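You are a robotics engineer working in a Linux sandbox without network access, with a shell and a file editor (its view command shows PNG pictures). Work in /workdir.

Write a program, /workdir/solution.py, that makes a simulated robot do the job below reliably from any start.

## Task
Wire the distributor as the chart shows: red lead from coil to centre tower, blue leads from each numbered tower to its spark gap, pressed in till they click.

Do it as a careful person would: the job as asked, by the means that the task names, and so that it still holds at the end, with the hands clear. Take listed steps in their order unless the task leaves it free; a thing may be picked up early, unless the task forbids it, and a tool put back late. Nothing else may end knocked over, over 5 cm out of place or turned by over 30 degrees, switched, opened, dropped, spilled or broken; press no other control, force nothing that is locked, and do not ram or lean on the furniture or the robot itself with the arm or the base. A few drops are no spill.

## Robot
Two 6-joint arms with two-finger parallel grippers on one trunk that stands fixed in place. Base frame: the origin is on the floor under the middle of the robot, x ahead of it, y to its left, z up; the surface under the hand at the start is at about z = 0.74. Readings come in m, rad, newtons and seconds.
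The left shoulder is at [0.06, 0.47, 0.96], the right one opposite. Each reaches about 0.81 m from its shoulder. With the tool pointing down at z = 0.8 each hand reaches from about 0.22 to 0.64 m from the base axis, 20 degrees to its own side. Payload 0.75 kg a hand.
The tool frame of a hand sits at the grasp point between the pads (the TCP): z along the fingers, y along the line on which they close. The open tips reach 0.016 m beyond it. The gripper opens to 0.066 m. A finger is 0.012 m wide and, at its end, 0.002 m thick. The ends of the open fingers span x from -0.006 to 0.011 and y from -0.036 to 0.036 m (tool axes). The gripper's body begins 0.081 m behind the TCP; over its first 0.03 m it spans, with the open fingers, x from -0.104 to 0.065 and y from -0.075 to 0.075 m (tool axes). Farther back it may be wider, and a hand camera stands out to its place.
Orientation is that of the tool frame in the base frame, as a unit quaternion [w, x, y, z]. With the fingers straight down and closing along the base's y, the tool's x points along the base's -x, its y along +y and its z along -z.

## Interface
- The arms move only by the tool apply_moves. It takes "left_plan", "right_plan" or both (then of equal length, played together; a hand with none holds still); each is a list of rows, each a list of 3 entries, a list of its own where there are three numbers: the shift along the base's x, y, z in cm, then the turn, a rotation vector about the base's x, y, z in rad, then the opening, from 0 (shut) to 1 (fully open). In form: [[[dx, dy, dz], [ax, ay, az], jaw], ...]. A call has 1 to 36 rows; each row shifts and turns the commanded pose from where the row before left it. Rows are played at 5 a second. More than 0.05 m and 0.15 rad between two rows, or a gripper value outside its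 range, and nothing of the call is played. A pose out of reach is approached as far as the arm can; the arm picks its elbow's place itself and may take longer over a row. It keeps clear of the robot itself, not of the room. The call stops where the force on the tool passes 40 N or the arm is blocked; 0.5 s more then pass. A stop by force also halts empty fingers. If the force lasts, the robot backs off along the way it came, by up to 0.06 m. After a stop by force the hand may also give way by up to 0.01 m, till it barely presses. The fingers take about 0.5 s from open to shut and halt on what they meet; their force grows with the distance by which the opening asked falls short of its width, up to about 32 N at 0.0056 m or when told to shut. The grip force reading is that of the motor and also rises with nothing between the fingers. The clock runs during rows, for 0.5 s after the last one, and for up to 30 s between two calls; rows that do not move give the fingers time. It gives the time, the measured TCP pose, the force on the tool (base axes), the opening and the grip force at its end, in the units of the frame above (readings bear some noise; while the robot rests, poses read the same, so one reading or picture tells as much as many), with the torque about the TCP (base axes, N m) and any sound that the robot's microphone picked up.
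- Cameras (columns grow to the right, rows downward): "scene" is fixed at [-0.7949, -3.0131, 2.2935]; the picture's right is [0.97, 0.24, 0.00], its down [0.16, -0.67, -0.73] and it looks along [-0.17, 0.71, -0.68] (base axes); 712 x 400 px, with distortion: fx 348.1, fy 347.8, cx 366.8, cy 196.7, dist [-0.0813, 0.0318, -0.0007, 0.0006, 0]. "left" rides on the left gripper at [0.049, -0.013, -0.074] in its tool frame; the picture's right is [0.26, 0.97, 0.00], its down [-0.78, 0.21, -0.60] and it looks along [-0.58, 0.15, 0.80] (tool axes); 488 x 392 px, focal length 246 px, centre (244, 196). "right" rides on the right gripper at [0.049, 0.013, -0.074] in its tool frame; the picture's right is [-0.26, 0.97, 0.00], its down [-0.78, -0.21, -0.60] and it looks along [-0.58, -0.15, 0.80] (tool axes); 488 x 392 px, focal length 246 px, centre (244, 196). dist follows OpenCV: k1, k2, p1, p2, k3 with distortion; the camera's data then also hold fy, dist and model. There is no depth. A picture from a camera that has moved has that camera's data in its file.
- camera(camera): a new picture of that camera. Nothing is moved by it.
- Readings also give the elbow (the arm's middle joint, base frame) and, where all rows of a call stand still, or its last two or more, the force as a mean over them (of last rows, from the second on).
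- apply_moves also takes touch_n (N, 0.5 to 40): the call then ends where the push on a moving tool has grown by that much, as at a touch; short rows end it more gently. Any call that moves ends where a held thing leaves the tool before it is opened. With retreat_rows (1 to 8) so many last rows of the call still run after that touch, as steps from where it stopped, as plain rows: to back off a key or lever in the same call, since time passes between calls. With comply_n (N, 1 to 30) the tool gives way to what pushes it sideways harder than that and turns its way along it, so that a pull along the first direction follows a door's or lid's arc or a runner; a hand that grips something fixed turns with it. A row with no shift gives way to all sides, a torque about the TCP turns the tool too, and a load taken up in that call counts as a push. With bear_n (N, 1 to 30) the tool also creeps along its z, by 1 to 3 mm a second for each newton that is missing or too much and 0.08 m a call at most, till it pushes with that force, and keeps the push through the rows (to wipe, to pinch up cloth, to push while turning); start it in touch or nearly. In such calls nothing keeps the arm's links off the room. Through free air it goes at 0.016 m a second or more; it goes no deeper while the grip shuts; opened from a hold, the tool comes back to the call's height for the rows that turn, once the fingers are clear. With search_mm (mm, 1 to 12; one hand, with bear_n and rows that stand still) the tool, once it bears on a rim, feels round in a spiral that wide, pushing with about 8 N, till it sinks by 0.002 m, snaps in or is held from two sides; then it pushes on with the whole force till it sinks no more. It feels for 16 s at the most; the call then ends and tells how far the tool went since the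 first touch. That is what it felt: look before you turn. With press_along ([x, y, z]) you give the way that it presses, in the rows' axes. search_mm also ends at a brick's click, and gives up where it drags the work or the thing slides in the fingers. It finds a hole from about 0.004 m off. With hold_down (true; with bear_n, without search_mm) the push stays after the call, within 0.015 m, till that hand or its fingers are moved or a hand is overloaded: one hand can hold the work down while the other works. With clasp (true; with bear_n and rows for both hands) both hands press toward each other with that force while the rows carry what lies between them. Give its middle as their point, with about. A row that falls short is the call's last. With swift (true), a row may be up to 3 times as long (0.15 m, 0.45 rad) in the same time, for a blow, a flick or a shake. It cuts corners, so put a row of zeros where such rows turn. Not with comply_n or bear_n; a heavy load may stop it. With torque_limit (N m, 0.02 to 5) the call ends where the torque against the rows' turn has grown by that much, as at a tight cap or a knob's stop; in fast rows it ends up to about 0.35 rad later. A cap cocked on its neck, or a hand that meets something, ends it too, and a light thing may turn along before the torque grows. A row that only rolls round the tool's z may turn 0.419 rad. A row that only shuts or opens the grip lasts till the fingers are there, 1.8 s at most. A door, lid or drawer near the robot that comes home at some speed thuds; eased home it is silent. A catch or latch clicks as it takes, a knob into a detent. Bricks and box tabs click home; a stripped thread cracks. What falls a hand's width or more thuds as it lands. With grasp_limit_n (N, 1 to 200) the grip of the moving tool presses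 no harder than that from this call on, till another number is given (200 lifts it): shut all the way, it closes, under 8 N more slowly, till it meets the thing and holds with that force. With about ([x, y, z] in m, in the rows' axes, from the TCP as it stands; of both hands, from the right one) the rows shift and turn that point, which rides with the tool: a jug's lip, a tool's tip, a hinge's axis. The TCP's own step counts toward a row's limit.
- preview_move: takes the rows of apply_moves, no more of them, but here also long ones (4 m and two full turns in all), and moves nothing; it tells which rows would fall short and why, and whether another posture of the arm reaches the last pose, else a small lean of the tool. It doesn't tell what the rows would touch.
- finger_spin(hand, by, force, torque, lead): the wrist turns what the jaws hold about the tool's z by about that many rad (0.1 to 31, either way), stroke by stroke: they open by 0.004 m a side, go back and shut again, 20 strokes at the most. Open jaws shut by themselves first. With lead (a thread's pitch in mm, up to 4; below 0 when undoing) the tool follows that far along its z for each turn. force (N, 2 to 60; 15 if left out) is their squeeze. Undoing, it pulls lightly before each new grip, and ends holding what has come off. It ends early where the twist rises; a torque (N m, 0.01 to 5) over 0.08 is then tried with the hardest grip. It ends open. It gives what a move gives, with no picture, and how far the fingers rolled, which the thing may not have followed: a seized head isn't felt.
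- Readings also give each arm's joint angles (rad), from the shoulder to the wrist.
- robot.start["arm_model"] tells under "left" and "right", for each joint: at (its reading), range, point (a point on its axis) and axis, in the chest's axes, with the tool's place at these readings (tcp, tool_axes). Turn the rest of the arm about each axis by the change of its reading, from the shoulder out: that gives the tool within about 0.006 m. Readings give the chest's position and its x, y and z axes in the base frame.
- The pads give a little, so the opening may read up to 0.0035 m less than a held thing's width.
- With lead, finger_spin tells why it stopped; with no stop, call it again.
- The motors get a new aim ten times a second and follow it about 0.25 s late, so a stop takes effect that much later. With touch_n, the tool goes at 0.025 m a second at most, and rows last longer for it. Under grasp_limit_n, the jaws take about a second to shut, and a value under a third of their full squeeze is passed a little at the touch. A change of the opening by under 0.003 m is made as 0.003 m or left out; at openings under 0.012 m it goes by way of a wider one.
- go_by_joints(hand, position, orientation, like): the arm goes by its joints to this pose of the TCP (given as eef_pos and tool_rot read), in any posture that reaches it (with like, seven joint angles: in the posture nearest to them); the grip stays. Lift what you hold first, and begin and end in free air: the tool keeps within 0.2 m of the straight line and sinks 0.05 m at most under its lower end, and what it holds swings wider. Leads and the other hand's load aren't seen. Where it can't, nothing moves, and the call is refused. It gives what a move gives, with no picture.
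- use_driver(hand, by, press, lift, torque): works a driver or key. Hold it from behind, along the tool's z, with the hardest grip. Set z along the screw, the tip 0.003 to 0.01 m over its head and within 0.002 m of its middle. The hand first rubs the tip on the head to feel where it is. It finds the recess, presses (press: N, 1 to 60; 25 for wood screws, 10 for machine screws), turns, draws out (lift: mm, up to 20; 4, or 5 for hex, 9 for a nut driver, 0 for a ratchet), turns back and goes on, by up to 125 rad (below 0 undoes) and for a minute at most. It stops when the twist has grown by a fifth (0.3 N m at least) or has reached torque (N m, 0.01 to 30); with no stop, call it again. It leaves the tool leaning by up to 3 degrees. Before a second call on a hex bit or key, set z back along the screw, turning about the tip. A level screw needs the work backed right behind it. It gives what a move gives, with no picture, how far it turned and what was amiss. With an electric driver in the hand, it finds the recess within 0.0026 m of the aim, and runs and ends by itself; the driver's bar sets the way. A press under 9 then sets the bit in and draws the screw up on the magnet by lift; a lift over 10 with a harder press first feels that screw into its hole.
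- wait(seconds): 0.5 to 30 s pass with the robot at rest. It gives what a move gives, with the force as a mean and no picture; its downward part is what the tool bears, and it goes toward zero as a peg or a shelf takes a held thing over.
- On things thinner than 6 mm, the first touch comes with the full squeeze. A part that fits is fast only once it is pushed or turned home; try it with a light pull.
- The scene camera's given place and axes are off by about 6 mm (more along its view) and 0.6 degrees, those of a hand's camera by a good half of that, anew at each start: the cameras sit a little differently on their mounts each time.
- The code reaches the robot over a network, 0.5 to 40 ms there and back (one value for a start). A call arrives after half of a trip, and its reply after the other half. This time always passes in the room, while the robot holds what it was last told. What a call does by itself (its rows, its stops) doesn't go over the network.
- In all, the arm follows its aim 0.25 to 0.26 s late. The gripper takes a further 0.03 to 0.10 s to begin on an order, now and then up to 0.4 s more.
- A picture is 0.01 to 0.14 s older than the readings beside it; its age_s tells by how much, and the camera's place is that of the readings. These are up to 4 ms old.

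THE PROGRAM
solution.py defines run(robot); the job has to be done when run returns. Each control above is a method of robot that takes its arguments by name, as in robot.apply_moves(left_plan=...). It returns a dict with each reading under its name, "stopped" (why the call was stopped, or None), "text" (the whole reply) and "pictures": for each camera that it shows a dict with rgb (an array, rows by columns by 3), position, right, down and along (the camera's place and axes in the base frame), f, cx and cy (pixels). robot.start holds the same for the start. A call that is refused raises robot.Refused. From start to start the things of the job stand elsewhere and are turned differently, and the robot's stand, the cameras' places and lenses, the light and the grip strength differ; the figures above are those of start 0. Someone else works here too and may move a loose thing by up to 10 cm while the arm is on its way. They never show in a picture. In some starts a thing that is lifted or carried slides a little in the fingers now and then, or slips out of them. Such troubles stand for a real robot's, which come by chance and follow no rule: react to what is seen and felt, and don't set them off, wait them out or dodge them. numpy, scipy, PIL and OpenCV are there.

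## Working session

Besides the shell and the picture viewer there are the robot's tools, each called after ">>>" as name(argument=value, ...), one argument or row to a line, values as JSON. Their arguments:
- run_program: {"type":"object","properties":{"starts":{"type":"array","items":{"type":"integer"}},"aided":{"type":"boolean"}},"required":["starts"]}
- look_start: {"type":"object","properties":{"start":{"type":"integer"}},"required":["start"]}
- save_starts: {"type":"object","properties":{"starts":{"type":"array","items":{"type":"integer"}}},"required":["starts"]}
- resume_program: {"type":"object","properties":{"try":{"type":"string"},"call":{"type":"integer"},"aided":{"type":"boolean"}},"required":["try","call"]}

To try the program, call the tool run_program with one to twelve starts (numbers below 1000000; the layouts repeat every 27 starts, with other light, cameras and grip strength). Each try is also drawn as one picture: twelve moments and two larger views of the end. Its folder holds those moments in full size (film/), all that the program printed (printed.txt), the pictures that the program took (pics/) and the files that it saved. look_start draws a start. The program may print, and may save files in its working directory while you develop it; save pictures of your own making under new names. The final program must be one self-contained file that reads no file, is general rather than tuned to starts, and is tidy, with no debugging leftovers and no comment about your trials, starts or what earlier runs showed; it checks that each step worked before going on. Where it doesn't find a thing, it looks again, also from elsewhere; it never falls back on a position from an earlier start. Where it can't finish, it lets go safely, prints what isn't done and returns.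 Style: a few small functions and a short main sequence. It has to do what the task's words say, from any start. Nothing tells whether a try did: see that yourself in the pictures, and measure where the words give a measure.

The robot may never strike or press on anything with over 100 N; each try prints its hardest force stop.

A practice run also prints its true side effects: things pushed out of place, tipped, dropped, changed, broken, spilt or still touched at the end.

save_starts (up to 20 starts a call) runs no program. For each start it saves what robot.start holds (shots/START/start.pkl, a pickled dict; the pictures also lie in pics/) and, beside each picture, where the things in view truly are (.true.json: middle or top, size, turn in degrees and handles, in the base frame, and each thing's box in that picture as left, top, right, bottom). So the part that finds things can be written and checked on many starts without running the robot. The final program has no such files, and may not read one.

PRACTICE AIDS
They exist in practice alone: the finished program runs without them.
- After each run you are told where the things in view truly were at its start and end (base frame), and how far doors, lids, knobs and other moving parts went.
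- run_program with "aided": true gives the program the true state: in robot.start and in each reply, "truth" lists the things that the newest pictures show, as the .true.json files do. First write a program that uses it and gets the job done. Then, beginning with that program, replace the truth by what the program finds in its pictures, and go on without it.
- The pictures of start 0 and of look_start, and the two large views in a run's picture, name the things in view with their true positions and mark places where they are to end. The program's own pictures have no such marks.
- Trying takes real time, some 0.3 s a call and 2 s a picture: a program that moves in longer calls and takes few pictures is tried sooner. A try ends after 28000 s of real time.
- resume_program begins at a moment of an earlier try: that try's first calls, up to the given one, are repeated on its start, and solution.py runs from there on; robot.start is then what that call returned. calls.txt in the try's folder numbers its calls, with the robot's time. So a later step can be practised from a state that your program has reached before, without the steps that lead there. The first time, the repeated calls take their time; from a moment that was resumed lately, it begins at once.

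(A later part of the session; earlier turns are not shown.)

>>> run_program(
  starts=[1,3,6,7,8,9,10,13,14,16,17,18],
  aided=true,
)

```text
start 1: the program ran to its end; ended at 2296 s after 1080 calls; force stops 7, the hardest at 60 N; side effects: none; picture: runs/028_start1/film.png
truly, at the start (base frame, m): red ignition lead middle [0.476, 0.228, 0.744]; lead boot middle [0.377, 0.269, 0.748], turned -101.0 degrees; lead boot middle [0.369, 0.226, 0.748], turned -101.0 degrees; blue ignition lead middle [0.357, 0.259, 0.75]; lead boot middle [0.247, 0.222, 0.748], turned -76.0 degrees; lead boot middle [0.258, 0.179, 0.748], turned -75.0 degrees; blue ignition lead middle [0.356, -0.158, 0.778]; blue ignition lead middle [0.461, -0.28, 0.744]; lead boot middle [0.343, -0.319, 0.748], turned -61.0 degrees; lead boot middle [0.364, -0.358, 0.748], turned -61.0 degrees; blue ignition lead middle [0.506, -0.437, 0.744]; lead boot middle [0.382, -0.422, 0.748], turned -87.0 degrees; lead boot middle [0.385, -0.466, 0.748], turned -87.0 degrees; wiring chart middle [0.706, 0.064, 0.873], turned -90.0 degrees
truly, at the end (base frame, m): red ignition lead middle [0.453, 0.203, 0.888]; lead boot middle [0.48, 0.106, 0.899], turned -124.0 degrees; lead boot middle [0.362, 0.21, 0.764], turned 81.0 degrees; blue ignition lead middle [0.413, 0.014, 0.962]; lead boot middle [0.368, 0.015, 0.831], turned -126.0 degrees; lead boot middle [0.503, 0.024, 0.895], turned -110.0 degrees; blue ignition lead middle [0.405, -0.091, 0.92]; lead boot middle [0.4, -0.1, 0.776], turned 18.0 degrees; lead boot middle [0.456, -0.024, 0.895], turned 24.0 degrees; blue ignition lead middle [0.389, -0.017, 0.977]; lead boot middle [0.368, -0.038, 0.831], turned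 -1.0 degrees; lead boot middle [0.456, 0.023, 0.895], turned 15.0 degrees; blue ignition lead middle [0.372, -0.111, 0.951]; lead boot middle [0.368, -0.091, 0.831], turned -10.0 degrees; lead boot middle [0.368, -0.144, 0.831], turned 42.0 degrees
RuntimeError('budget')

start 3: the program ran to its end; ended at 1397 s after 729 calls; force stops 0; side effects: none; picture: runs/028_start3/film.png
truly, at the start (base frame, m): red ignition lead middle [0.473, 0.133, 0.745]; lead boot middle [0.393, 0.193, 0.748], turned -128.0 degrees; lead boot middle [0.366, 0.158, 0.748], turned -128.0 degrees; blue ignition lead middle [0.486, 0.291, 0.744]; lead boot middle [0.365, 0.316, 0.748], turned -92.0 degrees; lead boot middle [0.364, 0.272, 0.748], turned -92.0 degrees; blue ignition lead middle [0.319, -0.068, 0.763]; lead boot middle [0.279, -0.181, 0.749], turned -56.0 degrees; blue ignition lead middle [0.385, -0.336, 0.744]; lead boot middle [0.261, -0.329, 0.748], turned -83.0 degrees; lead boot middle [0.266, -0.372, 0.748], turned -83.0 degrees; blue ignition lead middle [0.428, -0.574, 0.744]; lead boot middle [0.319, -0.515, 0.748], turned -108.0 degrees; lead boot middle [0.305, -0.557, 0.748], turned -108.0 degrees; wiring chart middle [0.675, 0.045, 0.873], turned -86.0 degrees
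truly, at the end (base frame, m): red ignition lead middle [0.503, -0.007, 0.99]; lead boot middle [0.48, -0.05, 0.901], turned -109.0 degrees; lead boot middle [0.48, 0.054, 0.898], turned -178.0 degrees; blue ignition lead middle [0.4, -0.049, 0.966]; lead boot middle [0.503, -0.026, 0.895], turned -133.0 degrees; lead boot middle [0.368, -0.036, 0.832], turned -131.0 degrees; blue ignition lead middle [0.393, -0.095, 0.956]; lead boot middle [0.456, -0.074, 0.895], turned -72.0 degrees; lead boot middle [0.368, -0.194, 0.831], turned -136.0 degrees; blue ignition lead middle [0.386, -0.064, 0.977]; lead boot middle [0.368, -0.088, 0.831], turned 92.0 degrees; lead boot middle [0.456, -0.026, 0.895], turned -20.0 degrees; blue ignition lead middle [0.413, -0.106, 0.976]; lead boot middle [0.368, -0.141, 0.831], turned -5.0 degrees; lead boot middle [0.504, -0.074, 0.895], turned 9.0 degrees
All five leads are in.

start 6: the program ran to its end; ended at 1603 s after 843 calls; force stops 4, the hardest at 47 N; side effects: none; picture: runs/028_start6/film.png
truly, at the start (base frame, m): red ignition lead middle [0.336, 0.341, 0.744]; lead boot middle [0.23, 0.328, 0.748], turned -71.0 degrees; lead boot middle [0.244, 0.286, 0.748], turned -71.0 degrees; blue ignition lead middle [0.465, 0.527, 0.744]; lead boot middle [0.348, 0.486, 0.748], turned -61.0 degrees; lead boot middle [0.369, 0.447, 0.748], turned -61.0 degrees; blue ignition lead middle [0.371, -0.19, 0.749]; lead boot middle [0.267, -0.124, 0.749], turned -112.0 degrees; lead boot middle [0.251, -0.157, 0.749], turned -113.0 degrees; blue ignition lead middle [0.377, -0.218, 0.748]; lead boot middle [0.251, -0.201, 0.75], turned -90.0 degrees; lead boot middle [0.26, -0.267, 0.749],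 turned -77.0 degrees; blue ignition lead middle [0.449, -0.415, 0.744]; lead boot middle [0.331, -0.376, 0.748], turned -98.0 degrees; lead boot middle [0.325, -0.42, 0.748], turned -98.0 degrees; wiring chart middle [0.675, -0.009, 0.873], turned -89.0 degrees
truly, at the end (base frame, m): red ignition lead middle [0.434, 0.15, 1.002]; lead boot middle [0.43, 0.204, 0.898], turned -145.0 degrees; lead boot middle [0.43, 0.1, 0.901], turned -147.0 degrees; blue ignition lead middle [0.36, 0.094, 0.969]; lead boot middle [0.454, 0.124, 0.895], turned -77.0 degrees; lead boot middle [0.319, 0.115, 0.833], turned -160.0 degrees; blue ignition lead middle [0.392, 0.04, 0.909]; lead boot middle [0.381, 0.057, 0.779], turned -108.0 degrees; lead boot middle [0.318, 0.061, 0.831], turned -76.0 degrees; blue ignition lead middle [0.395, 0.053, 0.942]; lead boot middle [0.406, 0.125, 0.895], turned 148.0 degrees; lead boot middle [0.343, 0.099, 0.815], turned -154.0 degrees; blue ignition lead middle [0.366, 0.04, 0.976]; lead boot middle [0.318, 0.009, 0.831], turned -4.0 degrees; lead boot middle [0.454, 0.075, 0.895], turned 8.0 degrees
Not wired: tower 4, gap 4

start 7: the program ran to its end; ended at 1840 s after 897 calls; force stops 0; side effects: none; picture: runs/028_start7/film.png
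truly, at the start (base frame, m): red ignition lead middle [0.325, 0.287, 0.747]; lead boot middle [0.26, 0.26, 0.748], turned -108.0 degrees; lead boot middle [0.285, 0.2, 0.748], turned -99.0 degrees; blue ignition lead middle [0.508, 0.418, 0.744]; lead boot middle [0.384, 0.431, 0.748], turned -86.0 degrees; lead boot middle [0.387, 0.388, 0.748], turned -86.0 degrees; blue ignition lead middle [0.409, -0.151, 0.744]; lead boot middle [0.29, -0.116, 0.748], turned -96.0 degrees; lead boot middle [0.285, -0.16, 0.748], turned -96.0 degrees; blue ignition lead middle [0.381, -0.254, 0.744]; lead boot middle [0.266, -0.207, 0.748], turned -102.0 degrees; lead boot middle [0.257, -0.25, 0.748], turned -102.0 degrees; blue ignition lead middle [0.401, -0.438, 0.744]; lead boot middle [0.305, -0.36, 0.748], turned -119.0 degrees; lead boot middle [0.284, -0.398, 0.748], turned -119.0 degrees
truly, at the end (base frame, m): red ignition lead middle [0.481, 0.151, 0.93]; lead boot middle [0.481, 0.1, 0.901], turned -73.0 degrees; lead boot middle [0.48, 0.204, 0.898], turned -154.0 degrees; blue ignition lead middle [0.386, 0.105, 0.975]; lead boot middle [0.455, 0.124, 0.895], turned -99.0 degrees; lead boot middle [0.368, 0.115, 0.831], turned -116.0 degrees; blue ignition lead middle [0.296, 0.058, 0.909]; lead boot middle [0.305, 0.063, 0.767], turned -4.0 degrees; lead boot middle [0.368, 0.062, 0.831], turned -10.0 degrees; blue ignition lead middle [0.417, 0.042, 0.976]; lead boot middle [0.368, 0.009, 0.831], turned -12.0 degrees; lead boot middle [0.504, 0.076, 0.895], turned -12.0 degrees; blue ignition lead middle [0.398, 0.003, 0.976]; lead boot middle [0.368, -0.044, 0.831], turned 25.0 degrees; lead boot middle [0.456, 0.075, 0.895], turned 12.0 degrees
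Not wired: tower 1

start 8: the program ran to its end; ended at 1787 s after 996 calls; force stops 2, the hardest at 42 N; side effects: none; picture: runs/028_start8/film.png
truly, at the start (base frame, m): red ignition lead middle [0.447, 0.319, 0.745]; lead boot middle [0.356, 0.347, 0.748], turned -116.0 degrees; lead boot middle [0.336, 0.312, 0.748], turned -114.0 degrees; blue ignition lead middle [0.418, 0.454, 0.744]; lead boot middle [0.312, 0.519, 0.748], turned -111.0 degrees; lead boot middle [0.296, 0.478, 0.748], turned -111.0 degrees; blue ignition lead middle [0.456, -0.055, 0.746]; lead boot middle [0.346, -0.01, 0.75], turned 61.0 degrees; lead boot middle [0.336, -0.035, 0.748], turned 86.0 degrees; blue ignition lead middle [0.495, -0.153, 0.744]; lead boot middle [0.371, -0.159, 0.748], turned -77.0 degrees; lead boot middle [0.381, -0.202, 0.748], turned -77.0 degrees; blue ignition lead middle [0.532, -0.224, 0.744]; lead boot middle [0.418, -0.272, 0.748], turned -57.0 degrees; lead boot middle [0.441, -0.309, 0.748], turned -57.0 degrees; wiring chart middle [0.76, 0.007, 0.873], turned -96.0 degrees
truly, at the end (base frame, m): red ignition lead middle [0.567, 0.192, 0.982]; lead boot middle [0.53, 0.15, 0.901], turned -114.0 degrees; lead boot middle [0.53, 0.254, 0.898], turned 168.0 degrees; blue ignition lead middle [0.502, 0.145, 0.966]; lead boot middle [0.554, 0.175, 0.895], turned -134.0 degrees; lead boot middle [0.419, 0.165, 0.831], turned -150.0 degrees; blue ignition lead middle [0.471, 0.039, 0.97]; lead boot middle [0.418, 0.006, 0.831], turned -180.0 degrees; lead boot middle [0.505, 0.125, 0.896], turned 86.0 degrees; blue ignition lead middle [0.499, 0.12, 0.934]; lead boot middle [0.506, 0.174, 0.895], turned -94.0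 degrees; lead boot middle [0.419, 0.112, 0.832], turned -17.0 degrees; blue ignition lead middle [0.491, 0.051, 0.914]; lead boot middle [0.419, 0.059, 0.831], turned -11.0 degrees; lead boot middle [0.493, 0.065, 0.776], turned -22.0 degrees
RuntimeError('budget')

start 9: the program ran to its end; ended at 1472 s after 835 calls; force stops 0; side effects: none; picture: runs/028_start9/film.png
truly, at the start (base frame, m): red ignition lead middle [0.283, 0.31, 0.744]; lead boot middle [0.201, 0.277, 0.748], turned -82.0 degrees; blue ignition lead middle [0.457, 0.426, 0.744]; lead boot middle [0.373, 0.517, 0.748], turned -127.0 degrees; lead boot middle [0.346, 0.482, 0.748], turned -127.0 degrees; blue ignition lead middle [0.314, 0.007, 0.793]; lead boot middle [0.225, -0.037, 0.75], turned -77.0 degrees; blue ignition lead middle [0.363, -0.159, 0.744]; lead boot middle [0.24, -0.178, 0.748], turned -71.0 degrees; lead boot middle [0.254, -0.22, 0.748], turned -71.0 degrees; blue ignition lead middle [0.416, -0.377, 0.744]; lead boot middle [0.306, -0.319, 0.748], turned -108.0 degrees; lead boot middle [0.293, -0.361, 0.748], turned -108.0 degrees
truly, at the end (base frame, m): red ignition lead middle [0.469, 0.191, 0.977]; lead boot middle [0.43, 0.15, 0.901], turned -109.0 degrees; lead boot middle [0.43, 0.255, 0.898], turned 170.0 degrees; blue ignition lead middle [0.362, 0.173, 0.974]; lead boot middle [0.453, 0.174, 0.895], turned -87.0 degrees; lead boot middle [0.318, 0.165, 0.831], turned -121.0 degrees; blue ignition lead middle [0.356, 0.109, 0.944]; lead boot middle [0.406, 0.125, 0.895], turned 145.0 degrees; lead boot middle [0.318, 0.006, 0.831], turned 133.0 degrees; blue ignition lead middle [0.333, 0.155, 0.974]; lead boot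 middle [0.318, 0.112, 0.832], turned -9.0 degrees; lead boot middle [0.406, 0.175, 0.895], turned -23.0 degrees; blue ignition lead middle [0.361, 0.099, 0.975]; lead boot middle [0.318, 0.059, 0.831], turned -8.0 degrees; lead boot middle [0.453, 0.126, 0.895], turned -15.0 degrees
All five leads are in.

start 10: the program ran to its end; ended at 2418 s after 1118 calls; force stops 3, the hardest at 48 N; side effects: none; picture: runs/028_start10/film.png
truly, at the start (base frame, m): red ignition lead middle [0.394, 0.331, 0.744]; lead boot middle [0.313, 0.385, 0.748], turned -128.0 degrees; lead boot middle [0.286, 0.35, 0.748], turned -127.0 degrees; blue ignition lead middle [0.515, 0.425, 0.745]; lead boot middle [0.397, 0.461, 0.748], turned -99.0 degrees; lead boot middle [0.392, 0.421, 0.749], turned -95.0 degrees; blue ignition lead middle [0.416, -0.067, 0.744]; lead boot middle [0.292, -0.049, 0.748], turned -84.0 degrees; lead boot middle [0.296, -0.093, 0.748], turned -84.0 degrees; blue ignition lead middle [0.514, -0.227, 0.744]; lead boot middle [0.392, -0.202, 0.748], turned -91.0 degrees; lead boot middle [0.391, -0.246, 0.748], turned -91.0 degrees; blue ignition lead middle [0.506, -0.315, 0.744]; lead boot middle [0.383, -0.296, 0.748], turned -89.0 degrees; lead boot middle [0.384, -0.34, 0.748], turned -89.0 degrees; wiring chart middle [0.674, 0.231, 0.874], turned -98.0 degrees
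truly, at the end (base frame, m): red ignition lead middle [0.53, 0.189, 0.962]; lead boot middle [0.48, 0.15, 0.901], turned -105.0 degrees; lead boot middle [0.48, 0.255, 0.898], turned 177.0 degrees; blue ignition lead middle [0.426, 0.168, 0.942]; lead boot middle [0.409, 0.201, 0.934], turned 104.0 degrees; lead boot middle [0.369, 0.165, 0.831], turned -108.0 degrees; blue ignition lead middle [0.389, 0.101, 0.919]; lead boot middle [0.456, 0.126, 0.895], turned -10.0 degrees; blue ignition lead middle [0.386, 0.128, 0.969]; lead boot middle [0.455, 0.174, 0.895], turned -1.0 degrees; lead boot middle [0.368, 0.112, 0.831], turned -11.0 degrees; blue ignition lead middle [0.417, 0.09, 0.976]; lead boot middle [0.504, 0.126, 0.895], turned -17.0 degrees; wiring chart middle [0.648, 0.286, 0.873], turned -75.0 degrees
RuntimeError('budget')

start 13: the program ran to its end; ended at 1534 s after 868 calls; force stops 3, the hardest at 48 N; side effects: none; picture: runs/028_start13/film.png
truly, at the start (base frame, m): red ignition lead middle [0.314, 0.239, 0.745]; blue ignition lead middle [0.412, 0.364, 0.744]; lead boot middle [0.29, 0.387, 0.748], turned -91.0 degrees; lead boot middle [0.289, 0.343, 0.748], turned -91.0 degrees; blue ignition lead middle [0.394, -0.138, 0.752]; lead boot middle [0.276, -0.174, 0.748], turned -62.0 degrees; lead boot middle [0.297, -0.213, 0.748], turned -62.0 degrees; blue ignition lead middle [0.399, -0.241, 0.744]; lead boot middle [0.278, -0.269, 0.748], turned -67.0 degrees; lead boot middle [0.295, -0.309, 0.748], turned -67.0 degrees; blue ignition lead middle [0.326, -0.284, 0.755]; lead boot middle [0.205, -0.272, 0.748], turned -82.0 degrees; lead boot middle [0.211, -0.315, 0.748], turned -83.0 degrees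; wiring chart middle [0.637, 0.113, 0.873], turned -73.0 degrees
truly, at the end (base frame, m): red ignition lead middle [0.436, 0.101, 1.002]; lead boot middle [0.43, 0.154, 0.898], turned -150.0 degrees; lead boot middle [0.431, 0.051, 0.901], turned -151.0 degrees; blue ignition lead middle [0.361, 0.052, 0.973]; lead boot middle [0.453, 0.074, 0.896], turned -93.0 degrees; lead boot middle [0.318, 0.065, 0.832], turned -128.0 degrees; blue ignition lead middle [0.341, 0.022, 0.974]; lead boot middle [0.318, 0.013, 0.831], turned -74.0 degrees; lead boot middle [0.406, 0.074, 0.895], turned -12.0 degrees; blue ignition lead middle [0.346, -0.047, 0.976]; lead boot middle [0.318, -0.094, 0.831], turned 25.0 degrees; lead boot middle [0.406, 0.025, 0.896], turned 21.0 degrees; blue ignition lead middle [0.383, -0.005, 0.979]; lead boot middle [0.319, -0.041, 0.832], turned -1.0 degrees; lead boot middle [0.454, 0.026, 0.895], turned 85.0 degrees
All five leads are in.

start 14: the program ran to its end; ended at 1114 s after 654 calls; force stops 0; side effects: none; picture: runs/028_start14/film.png
truly, at the start (base frame, m): red ignition lead middle [0.32, 0.267, 0.744]; lead boot middle [0.22, 0.229, 0.748], turned -57.0 degrees; lead boot middle [0.244, 0.192, 0.748], turned -57.0 degrees; blue ignition lead middle [0.377, 0.475, 0.744]; lead boot middle [0.285, 0.391, 0.748], turned -58.0 degrees; blue ignition lead middle [0.451, -0.157, 0.745]; lead boot middle [0.325, -0.176, 0.748], turned -57.0 degrees; lead boot middle [0.349, -0.213, 0.748], turned -57.0 degrees; blue ignition lead middle [0.419, -0.265, 0.744]; lead boot middle [0.289, -0.273, 0.748], turned -73.0 degrees; lead boot middle [0.337, -0.37, 0.752], turned -50.0 degrees; blue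 ignition lead middle [0.342, -0.325, 0.746]; wiring chart middle [0.656, 0.142, 0.873], turned -79.0 degrees
truly, at the end (base frame, m): red ignition lead middle [0.433, 0.101, 1.002]; lead boot middle [0.43, 0.154, 0.898], turned -150.0 degrees; lead boot middle [0.43, 0.051, 0.901], turned -151.0 degrees; blue ignition lead middle [0.365, 0.066, 0.975]; lead boot middle [0.454, 0.074, 0.895], turned -78.0 degrees; lead boot middle [0.318, 0.065, 0.831], turned -121.0 degrees; blue ignition lead middle [0.373, -0.053, 0.973]; lead boot middle [0.318, -0.094, 0.831], turned 0.0 degrees; lead boot middle [0.406, 0.025, 0.895], turned 6.0 degrees; blue ignition lead middle [0.367, -0.01, 0.976]; lead boot middle [0.318, -0.041, 0.831], turned -10.0 degrees; lead boot middle [0.454, 0.026, 0.895], turned -10.0 degrees; blue ignition lead middle [0.338, 0.034, 0.976]; lead boot middle [0.318, 0.012, 0.831], turned -10.0 degrees; lead boot middle [0.406, 0.074, 0.895], turned -47.0 degrees
All five leads are in.

start 16: the program ran to its end; ended at 1278 s after 769 calls; force stops 0; side effects: none; picture: runs/028_start16/film.png
truly, at the start (base frame, m): red ignition lead middle [0.344, 0.338, 0.744]; lead boot middle [0.237, 0.338, 0.748], turned -78.0 degrees; lead boot middle [0.246, 0.295, 0.748], turned -79.0 degrees; blue ignition lead middle [0.491, 0.499, 0.744]; lead boot middle [0.37, 0.472, 0.748], turned -67.0 degrees; lead boot middle [0.387, 0.431, 0.748], turned -67.0 degrees; blue ignition lead middle [0.39, -0.096, 0.748]; lead boot middle [0.275, -0.061, 0.748], turned -61.0 degrees; lead boot middle [0.3, -0.109, 0.749], turned -55.0 degrees; blue ignition lead middle [0.483, -0.261, 0.744]; lead boot middle [0.364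, -0.226, 0.748], turned -96.0 degrees; lead boot middle [0.359, -0.27, 0.748], turned -96.0 degrees; blue ignition lead middle [0.454, -0.376, 0.744]; lead boot middle [0.332, -0.354, 0.748], turned -90.0 degrees; lead boot middle [0.332, -0.398, 0.748], turned -90.0 degrees; wiring chart middle [0.701, 0.06, 0.873], turned -109.0 degrees
truly, at the end (base frame, m): red ignition lead middle [0.483, 0.151, 1.002]; lead boot middle [0.48, 0.205, 0.898], turned -139.0 degrees; lead boot middle [0.48, 0.1, 0.901], turned -140.0 degrees; blue ignition lead middle [0.414, 0.12, 0.975]; lead boot middle [0.503, 0.124, 0.895], turned -80.0 degrees; lead boot middle [0.368, 0.115, 0.832], turned -123.0 degrees; blue ignition lead middle [0.45, -0.016, 0.941]; lead boot middle [0.368, -0.043, 0.832], turned -51.0 degrees; lead boot middle [0.456, 0.075, 0.895], turned -23.0 degrees; blue ignition lead middle [0.379, 0.099, 0.973]; lead boot middle [0.368, 0.063, 0.831], turned 15.0 degrees; lead boot middle [0.455, 0.124, 0.895], turned -24.0 degrees; blue ignition lead middle [0.417, 0.039, 0.976]; lead boot middle [0.368, 0.009, 0.831], turned -16.0 degrees; lead boot middle [0.504, 0.075, 0.895], turned -16.0 degrees
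All five leads are in.

start 17: the program ran to its end; ended at 1851 s after 843 calls; force stops 4, the hardest at 50 N; side effects: none; picture: runs/028_start17/film.png
truly, at the start (base frame, m): red ignition lead middle [0.35, 0.196, 0.744]; lead boot middle [0.245, 0.216, 0.748], turned -89.0 degrees; lead boot middle [0.244, 0.172, 0.748], turned -89.0 degrees; blue ignition lead middle [0.485, 0.312, 0.744]; lead boot middle [0.36, 0.314, 0.748], turned -81.0 degrees; lead boot middle [0.368, 0.27, 0.748], turned -81.0 degrees; blue ignition lead middle [0.409, -0.216, 0.744]; lead boot middle [0.282, -0.212, 0.748], turned -73.0 degrees; lead boot middle [0.296, -0.254, 0.748], turned -73.0 degrees; blue ignition lead middle [0.384, -0.336, 0.744]; lead boot middle [0.264, -0.306, 0.748], turned -94.0 degrees; lead boot middle [0.261, -0.35, 0.748], turned -94.0 degrees; blue ignition lead middle [0.386, -0.488, 0.744]; lead boot middle [0.28, -0.425, 0.748], turned -111.0 degrees; lead boot middle [0.264, -0.466, 0.748], turned -111.0 degrees; wiring chart middle [0.704, 0.07, 0.873], turned -87.0 degrees
truly, at the end (base frame, m): red ignition lead middle [0.489, 0.053, 1.003]; lead boot middle [0.48, 0.104, 0.898], turned -113.0 degrees; lead boot middle [0.481, 0.0, 0.901], turned -67.0 degrees; blue ignition lead middle [0.414, 0.018, 0.975]; lead boot middle [0.503, 0.024, 0.896], turned -90.0 degrees; lead boot middle [0.368, 0.015, 0.831], turned -131.0 degrees; blue ignition lead middle [0.41, -0.096, 0.976]; lead boot middle [0.368, -0.144, 0.831], turned 0.0 degrees; lead boot middle [0.456, -0.024, 0.895], turned 11.0 degrees; blue ignition lead middle [0.382, 0.006, 0.962]; lead boot middle [0.389, 0.004, 0.813], turned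 -2.0 degrees; lead boot middle [0.456, 0.024, 0.895], turned -21.0 degrees; blue ignition lead middle [0.416, -0.06, 0.976]; lead boot middle [0.368, -0.091, 0.831], turned -5.0 degrees; lead boot middle [0.504, -0.025, 0.895], turned 3.0 degrees
Not wired: gap 2

start 18: the program ran to its end; ended at 2332 s after 987 calls; force stops 1, the hardest at 41 N; side effects: none; picture: runs/028_start18/film.png
truly, at the start (base frame, m): red ignition lead middle [0.328, 0.169, 0.744]; lead boot middle [0.222, 0.186, 0.748], turned -87.0 degrees; lead boot middle [0.224, 0.142, 0.748], turned -87.0 degrees; blue ignition lead middle [0.334, 0.27, 0.744]; lead boot middle [0.217, 0.312, 0.748], turned -100.0 degrees; lead boot middle [0.21, 0.268, 0.748], turned -100.0 degrees; blue ignition lead middle [0.318, -0.183, 0.785]; blue ignition lead middle [0.333, -0.38, 0.744]; blue ignition lead middle [0.38, -0.553, 0.744]; lead boot middle [0.261, -0.521, 0.748], turned -95.0 degrees; lead boot middle [0.257, -0.565, 0.748], turned -95.0 degrees; wiring chart middle [0.647, -0.023, 0.873], turned -71.0 degrees
truly, at the end (base frame, m): red ignition lead middle [0.438, 0.003, 1.003]; lead boot middle [0.43, 0.055, 0.898], turned -120.0 degrees; lead boot middle [0.431, -0.049, 0.901], turned -90.0 degrees; blue ignition lead middle [0.364, -0.034, 0.977]; lead boot middle [0.453, -0.026, 0.895], turned -124.0 degrees; lead boot middle [0.318, -0.036, 0.833], turned -131.0 degrees; blue ignition lead middle [0.28, -0.153, 0.807]; lead boot middle [0.193, -0.257, 0.749], turned -68.0 degrees; lead boot middle [0.319, -0.194, 0.831], turned 7.0 degrees; blue ignition lead middle [0.323, -0.05, 0.929]; lead boot middle [0.355, -0.042, 0.778], turned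 5.0 degrees; lead boot middle [0.406, -0.026, 0.895], turned -16.0 degrees; blue ignition lead middle [0.365, -0.103, 0.974]; lead boot middle [0.317, -0.141, 0.832], turned -53.0 degrees; lead boot middle [0.453, -0.074, 0.895], turned -35.0 degrees; wiring chart middle [0.647, -0.023, 0.873], turned -71.0 degrees
RuntimeError('budget')
```

```bash
cd /workdir && wc -l src/*.py dev/tail.py && cat src/a_head.py src/b_view.py src/c_board.py
```

```text
   63 src/a_head.py
   86 src/b_view.py
  119 src/c_board.py
  159 src/d_boot.py
  225 src/e_arm.py
  228 src/f_bench.py
  355 src/g_grip.py
  175 src/h_plug.py
  203 src/i_main.py
   73 dev/tail.py
 1686 total
"""Wires the distributor test board: coil to centre tower, and each numbered tower to its spark gap.

The arms' readings are too coarse for a 7 mm hole, so every fine move is measured in the picture of the
hand that makes it: outline models of the board and of a boot are fitted to the picture's edges.
Lengths are in metres unless a table says mm.
"""
import re
from collections import namedtuple
from contextlib import suppress
from functools import lru_cache
from itertools import combinations

import cv2
import numpy as np
from scipy.optimize import least_squares
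from scipy.spatial.distance import cdist
from scipy.spatial.transform import Rotation

MM = 0.001
DEG = np.pi / 180
TABLE = 0.74
EX, EY, EZ = np.eye(3)


class Trouble(Exception):
    """A step did not work."""


# ---------------------------------------------------------------- geometry

def turn(vector):
    return cv2.Rodrigues(np.asarray(vector, float))[0]


def turn_of(matrix):
    return Rotation.from_matrix(matrix).as_rotvec()


def unit(v):
    return v / np.linalg.norm(v, axis=-1, keepdims=True)


def level(angle):
    return np.array([np.cos(angle), np.sin(angle), 0.0])


def bearing(v):
    return np.arctan2(v[1], v[0])


def wrap(angle):
    return (angle + np.pi) % (2 * np.pi) - np.pi


def tool_axes(heading, pitch):
    """Fingers straight down at pitch 0; they point along the heading as the pitch grows."""
    return turn(EZ * heading) @ turn(-EY * pitch) @ np.diag([-1.0, 1.0, -1.0])


def fan(axis, about, step, count):
    """A direction, turned about another by so many steps either way."""
    return [turn(unit(about) * step * k) @ axis for k in range(-count, count + 1)]


# ---------------------------------------------------------------- pictures

class View:
    """A picture with its camera's place (eye) and axes (columns: right, down, along)."""

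    def __init__(self, picture):
        self.rgb = picture["rgb"].astype(np.float32) / 255
        self.lab = cv2.GaussianBlur(cv2.cvtColor(self.rgb, cv2.COLOR_RGB2Lab), (0, 0), 0.8)
        self.size = np.array(self.rgb.shape[1::-1])
        self.f = picture["f"]
        self.centre = np.array([picture["cx"], picture["cy"]]) - 0.5
        self.eye = np.array(picture["position"], float)
        self.axes = Rotation.from_matrix(np.array([picture[k] for k in ("right", "down", "along")]).T).as_matrix()
        self.edge_maps = self.board = None

    def project(self, points):
        q = (points - self.eye) @ self.axes
        return self.f * q[..., :2] / np.maximum(q[..., 2:], 1e-3) + self.centre

    def ray(self, pixel):
        return unit(self.axes @ np.append((pixel - self.centre) / self.f, 1))

    def outline(self, points, tangents):
        """Pixels and edge normals of outline points, and which of them lie in the picture."""
        pixels = self.project(points)
        along = unit(self.project(points + 1e-4 * tangents) - pixels + 1e-9)
        return pixels, along[:, ::-1] * [-1, 1], ((pixels > 4) & (pixels < self.size - 5)).all(axis=1)

    def nearest_edges(self, pixels, normals, reach):
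        """Looks along each normal for an edge; gives its place and a weight."""
        steps = np.arange(-reach - 1, reach + 1.1, 0.5)
        line = pixels[:, None] + steps[:, None] * normals[:, None]
        colours = sum(sample(self.lab, line + k * normals[:, None, ::-1] * [-1, 1]) for k in (-1, 0, 1)) / 3
        slope = np.linalg.norm(colours[:, 2:] - colours[:, :-2], axis=2)
        before, at, after, steps = slope[:, :-2], slope[:, 1:-1], slope[:, 2:], steps[2:-2]
        merit = np.where((at > before) & (at >= after), np.minimum(at, 12) * np.exp(-(steps / reach) ** 2), 0)
        best = np.arange(len(pixels)), merit.argmax(axis=1)
        offset = steps[best[1]] + 0.25 * (before - after)[best] / np.minimum((before - 2 * at + after)[best], -1e-6)
        weight = np.clip((at[best] - 1.2) / 5, 0, 1) * (merit[best] > 0)
        return pixels + np.clip(offset, -reach, reach)[:, None] * normals, weight

    def best_shift(self, pixels, normals, reach):
        """The shift in pixels that lays an outline best on edges of its own direction, and its score."""
        if self.edge_maps is None:
            gx, gy = cv2.Sobel(self.lab, -1, 1, 0) / 8, cv2.Sobel(self.lab, -1, 0, 1) / 8
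            slopes = [np.linalg.norm(gx * np.cos(a) + gy * np.sin(a), axis=2) for a in np.arange(8) * np.pi / 8]
            self.edge_maps = [np.pad(cv2.GaussianBlur((on - off) / (on + off + 4), (0, 0), 1.2), 64)
                              for on, off in zip(slopes, slopes[4:] + slopes[:4])]
        kinds = np.round(np.arctan2(normals[:, 1], normals[:, 0]) * 8 / np.pi).astype(int) % 8
        side = 2 * reach + 1
        score = np.zeros((side, side), np.float32)
        for (u, v), kind in zip(np.round(pixels).astype(int) + 64 - reach, kinds):
            score += self.edge_maps[kind][v:v + side, u:u + side]
        v, u = np.unravel_index(score.argmax(), score.shape)
        return np.array([u, v]) - reach, float(score.max())


def sample(image, pixels):
    pixels = pixels.astype(np.float32)
    return cv2.remap(image, pixels[..., 0], pixels[..., 1], cv2.INTER_LINEAR, borderMode=cv2.BORDER_REPLICATE)


def circle(centre, radius, count, u=EX, v=EY):
    """Points and tangents."""
    a = np.linspace(0, 2 * np.pi, count, endpoint=False)[:, None]
    return centre + radius * (np.cos(a) * u + np.sin(a) * v), np.cos(a) * v - np.sin(a) * u


def segment(a, b, count):
    """Points and tangents."""
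    return a + (np.arange(count)[:, None] + 0.5) / count * (b - a), np.tile(unit(b - a), (count, 1))


def flanks(eye, foot, axis, length, r0, r1, count):
    """The two silhouette lines of a cone's frustum."""
    height = (eye - foot) @ axis
    across = eye - foot - height * axis
    c = np.clip((r0 + (r1 - r0) * height / length) / np.linalg.norm(across), -1, 1)
    u, v = c * unit(across), np.sqrt(1 - c * c) * np.cross(axis, unit(across))
    return [segment(foot + r0 * w, foot + length * axis + r1 * w, count) for w in (u + v, u - v)]


def joined(parts):
    return np.vstack([p for p, _ in parts]), np.vstack([t for _, t in parts])


# ---------------------------------------------------------------- the board

# In mm from the middle of the plate's underside; x runs from the spark gaps to the distributor.
SOCKETS = {"coil": (48.5, 118, 145), "centre tower": (48.5, 13, 148),
           "tower 1": (72.5, 37, 142), "tower 2": (24.5, 37, 142),
           "tower 3": (72.5, -11, 142), "tower 4": (24.5, -11, 142),
           **{f"gap {n}": (-63.7, 81 - 53 * n, 79) for n in (1, 2, 3, 4)}}
POST_FEET = {"coil": 118, "gap": 49.6, "tower": 122, "centre": 122}
POSTS = [(x, y, POST_FEET[name.split()[0]], z, 9.3, 9) for name, (x, y, z) in SOCKETS.items()]
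BODIES = [(48.5, 13, 88.5, 122, 50, 46.3), (48.5, 13, 61, 88.5, 43.7, 43.7),
          (48.5, 118, 14, 109, 27.6, 27.6), (48.5, 118, 109, 118, 27.6, 20.4)]
ROUND_PARTS = np.array(POSTS + BODIES) * MM                      # x, y, foot, top, radius at foot and top
BOXES = np.array([[(-101.6, -159.6, 0), (104.4, 156.3, 14)], [(-101.5, -157.8, 14), (-42.2, 57.4, 49.6)]]) * MM


def fixed_board_edges():
    parts = []
    for x, y, z0, z1, r0, r1 in ROUND_PARTS:
        count = 16 if r0 < 0.02 else 36
        parts += [circle(np.array([x, y, z0]), r0, count), circle(np.array([x, y, z1]), r1, count)]
    for name, top in SOCKETS.items():
        parts.append(circle(np.array(top) * MM, 3.7 * MM, 12))
        if name.startswith("gap"):
            parts.append(circle(np.array([-101.5, top[1], 32.2]) * MM, 10.9 * MM, 12, EY, EZ))
    parts += [circle(np.array([48.5, 118, z]) * MM, 27.6 * MM, 36) for z in (44.2, 70.4)]
    for (x0, y0, _), (x1, y1, z) in BOXES:
        corners = np.array([[x0, y0, z], [x1, y0, z], [x1, y1, z], [x0, y1, z]])
        parts += [segment(a, b, int(np.linalg.norm(b - a) / 0.008)) for a, b in zip(corners, np.roll(corners, 1, 0))]
    return parts


BOARD_EDGES = fixed_board_edges()


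def hidden_by_board(points, eye):
    """Which points the board's own parts hide from the eye (all in the board's frame)."""
    sight = eye - points + 1e-9
    hidden = np.zeros(len(points), bool)
    for x, y, z0, z1, r0, r1 in ROUND_PARTS:
        a, b = (z0 + 3e-4 - points[:, 2]) / sight[:, 2], (z1 - 3e-4 - points[:, 2]) / sight[:, 2]
        first, last = np.maximum(np.minimum(a, b), 0), np.minimum(np.maximum(a, b), 1)
        t = (([x, y] - points[:, :2]) * sight[:, :2]).sum(axis=1) / (sight[:, :2] ** 2).sum(axis=1)
        q = points + np.clip(t, first, last)[:, None] * sight
        radius = r0 + (r1 - r0) * (q[:, 2] - z0) / (z1 - z0)
        hidden |= (first < last) & (np.hypot(q[:, 0] - x, q[:, 1] - y) < radius - 3e-4)
    for low, high in BOXES:
        a, b = (low + 5e-4 - points) / sight, (high - 5e-4 - points) / sight
        hidden |= np.maximum(np.minimum(a, b).max(axis=1), 0) < np.minimum(np.maximum(a, b).min(axis=1), 1)
    return hidden


class Board:
    def __init__(self, x, y, yaw):
        self.origin, self.yaw, self.axes = np.array([x, y, TABLE]), yaw, turn(EZ * yaw)

    def world(self, points):
        return points @ self.axes.T + self.origin

    def local(self, points):
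        return (points - self.origin) @ self.axes

    def socket(self, name):
        return self.world(np.array(SOCKETS[name]) * MM)

    def edges(self, view):
        """The points of the board's edges that the view should show, their pixels and edge normals."""
        eye = self.local(view.eye)
        parts = list(BOARD_EDGES)
        for x, y, z0, z1, r0, r1 in ROUND_PARTS:
            parts += flanks(eye, np.array([x, y, z0]), EZ, z1 - z0, r0, r1, int((z1 - z0) / 0.005) + 2)
        points, tangents = joined(parts)
        pixels, normals, inside = view.outline(self.world(points), tangents @ self.axes.T)
        inside[inside] = ~hidden_by_board(points[inside], eye)
        return self.world(points[inside]), pixels[inside], normals[inside]

    def align(self, view, reaches=(6, 5, 4, 3, 2, 2), sway=0.01, swing=0.04):
        """Corrects the view's camera pose till the board's edges fit; gives how many of them do."""
        eye0, axes0, agree = view.eye, view.axes, 0
        for reach in reaches:
            points, pixels, normals = self.edges(view)
            if len(points) < 30:
                return 0
            found, weight = view.nearest_edges(pixels, normals, reach)
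            for _ in range(4):
                arm = points - view.eye
                depth = arm @ view.axes[:, 2]
                pixels = view.project(points)
                miss = ((found - pixels) * normals).sum(axis=1)
                slope = np.c_[view.f * normals, -((pixels - view.centre) * normals).sum(axis=1)] @ view.axes.T
                slope = -np.c_[slope, np.cross(arm, slope)] / depth[:, None]
                w = weight / (1 + (miss * 4 / reach) ** 2)
                prior = np.repeat([sway, swing], 3) ** -2.0
                drift = np.r_[view.eye - eye0, turn_of(view.axes @ axes0.T)]
                step = np.linalg.solve(slope.T @ (w[:, None] * slope) + np.diag(prior),
                                       slope.T @ (w * miss) - prior * drift)
                view.eye, view.axes = view.eye + step[:3], turn(step[3:]) @ view.axes
            agree = float(weight @ (np.abs(miss) < 0.7))
        return agree


def search_board(view):
    """Finds the board anywhere before the robot; gives the camera's pose in the board's frame and the fit."""
    guesses = []
    for x in np.arange(0.40, 0.61, 0.05):
        for y in np.arange(-0.20, 0.21, 0.05):
            for yaw in np.arange(-30, 31, 6) * DEG:
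                _, pixels, normals = Board(x, y, yaw).edges(view)
                shift, score = view.best_shift(pixels[::2], normals[::2], 22)
                guesses.append((score, x, y, yaw, *shift))
    read, fits = (view.eye, view.axes), []
    for _, x, y, yaw, du, dv in sorted(guesses, reverse=True)[:6]:
        board = Board(x, y, yaw)
        view.axes = view.axes @ turn(np.array([dv, -du, 0]) / view.f)
        agree = board.align(view, (8, 6, 5, 4, 3, 2, 2), 0.03, 0.1)
        fits.append((agree, board.local(view.eye), board.axes.T @ view.axes))
        view.eye, view.axes = read
    return max(fits, key=lambda fit: fit[0])
```

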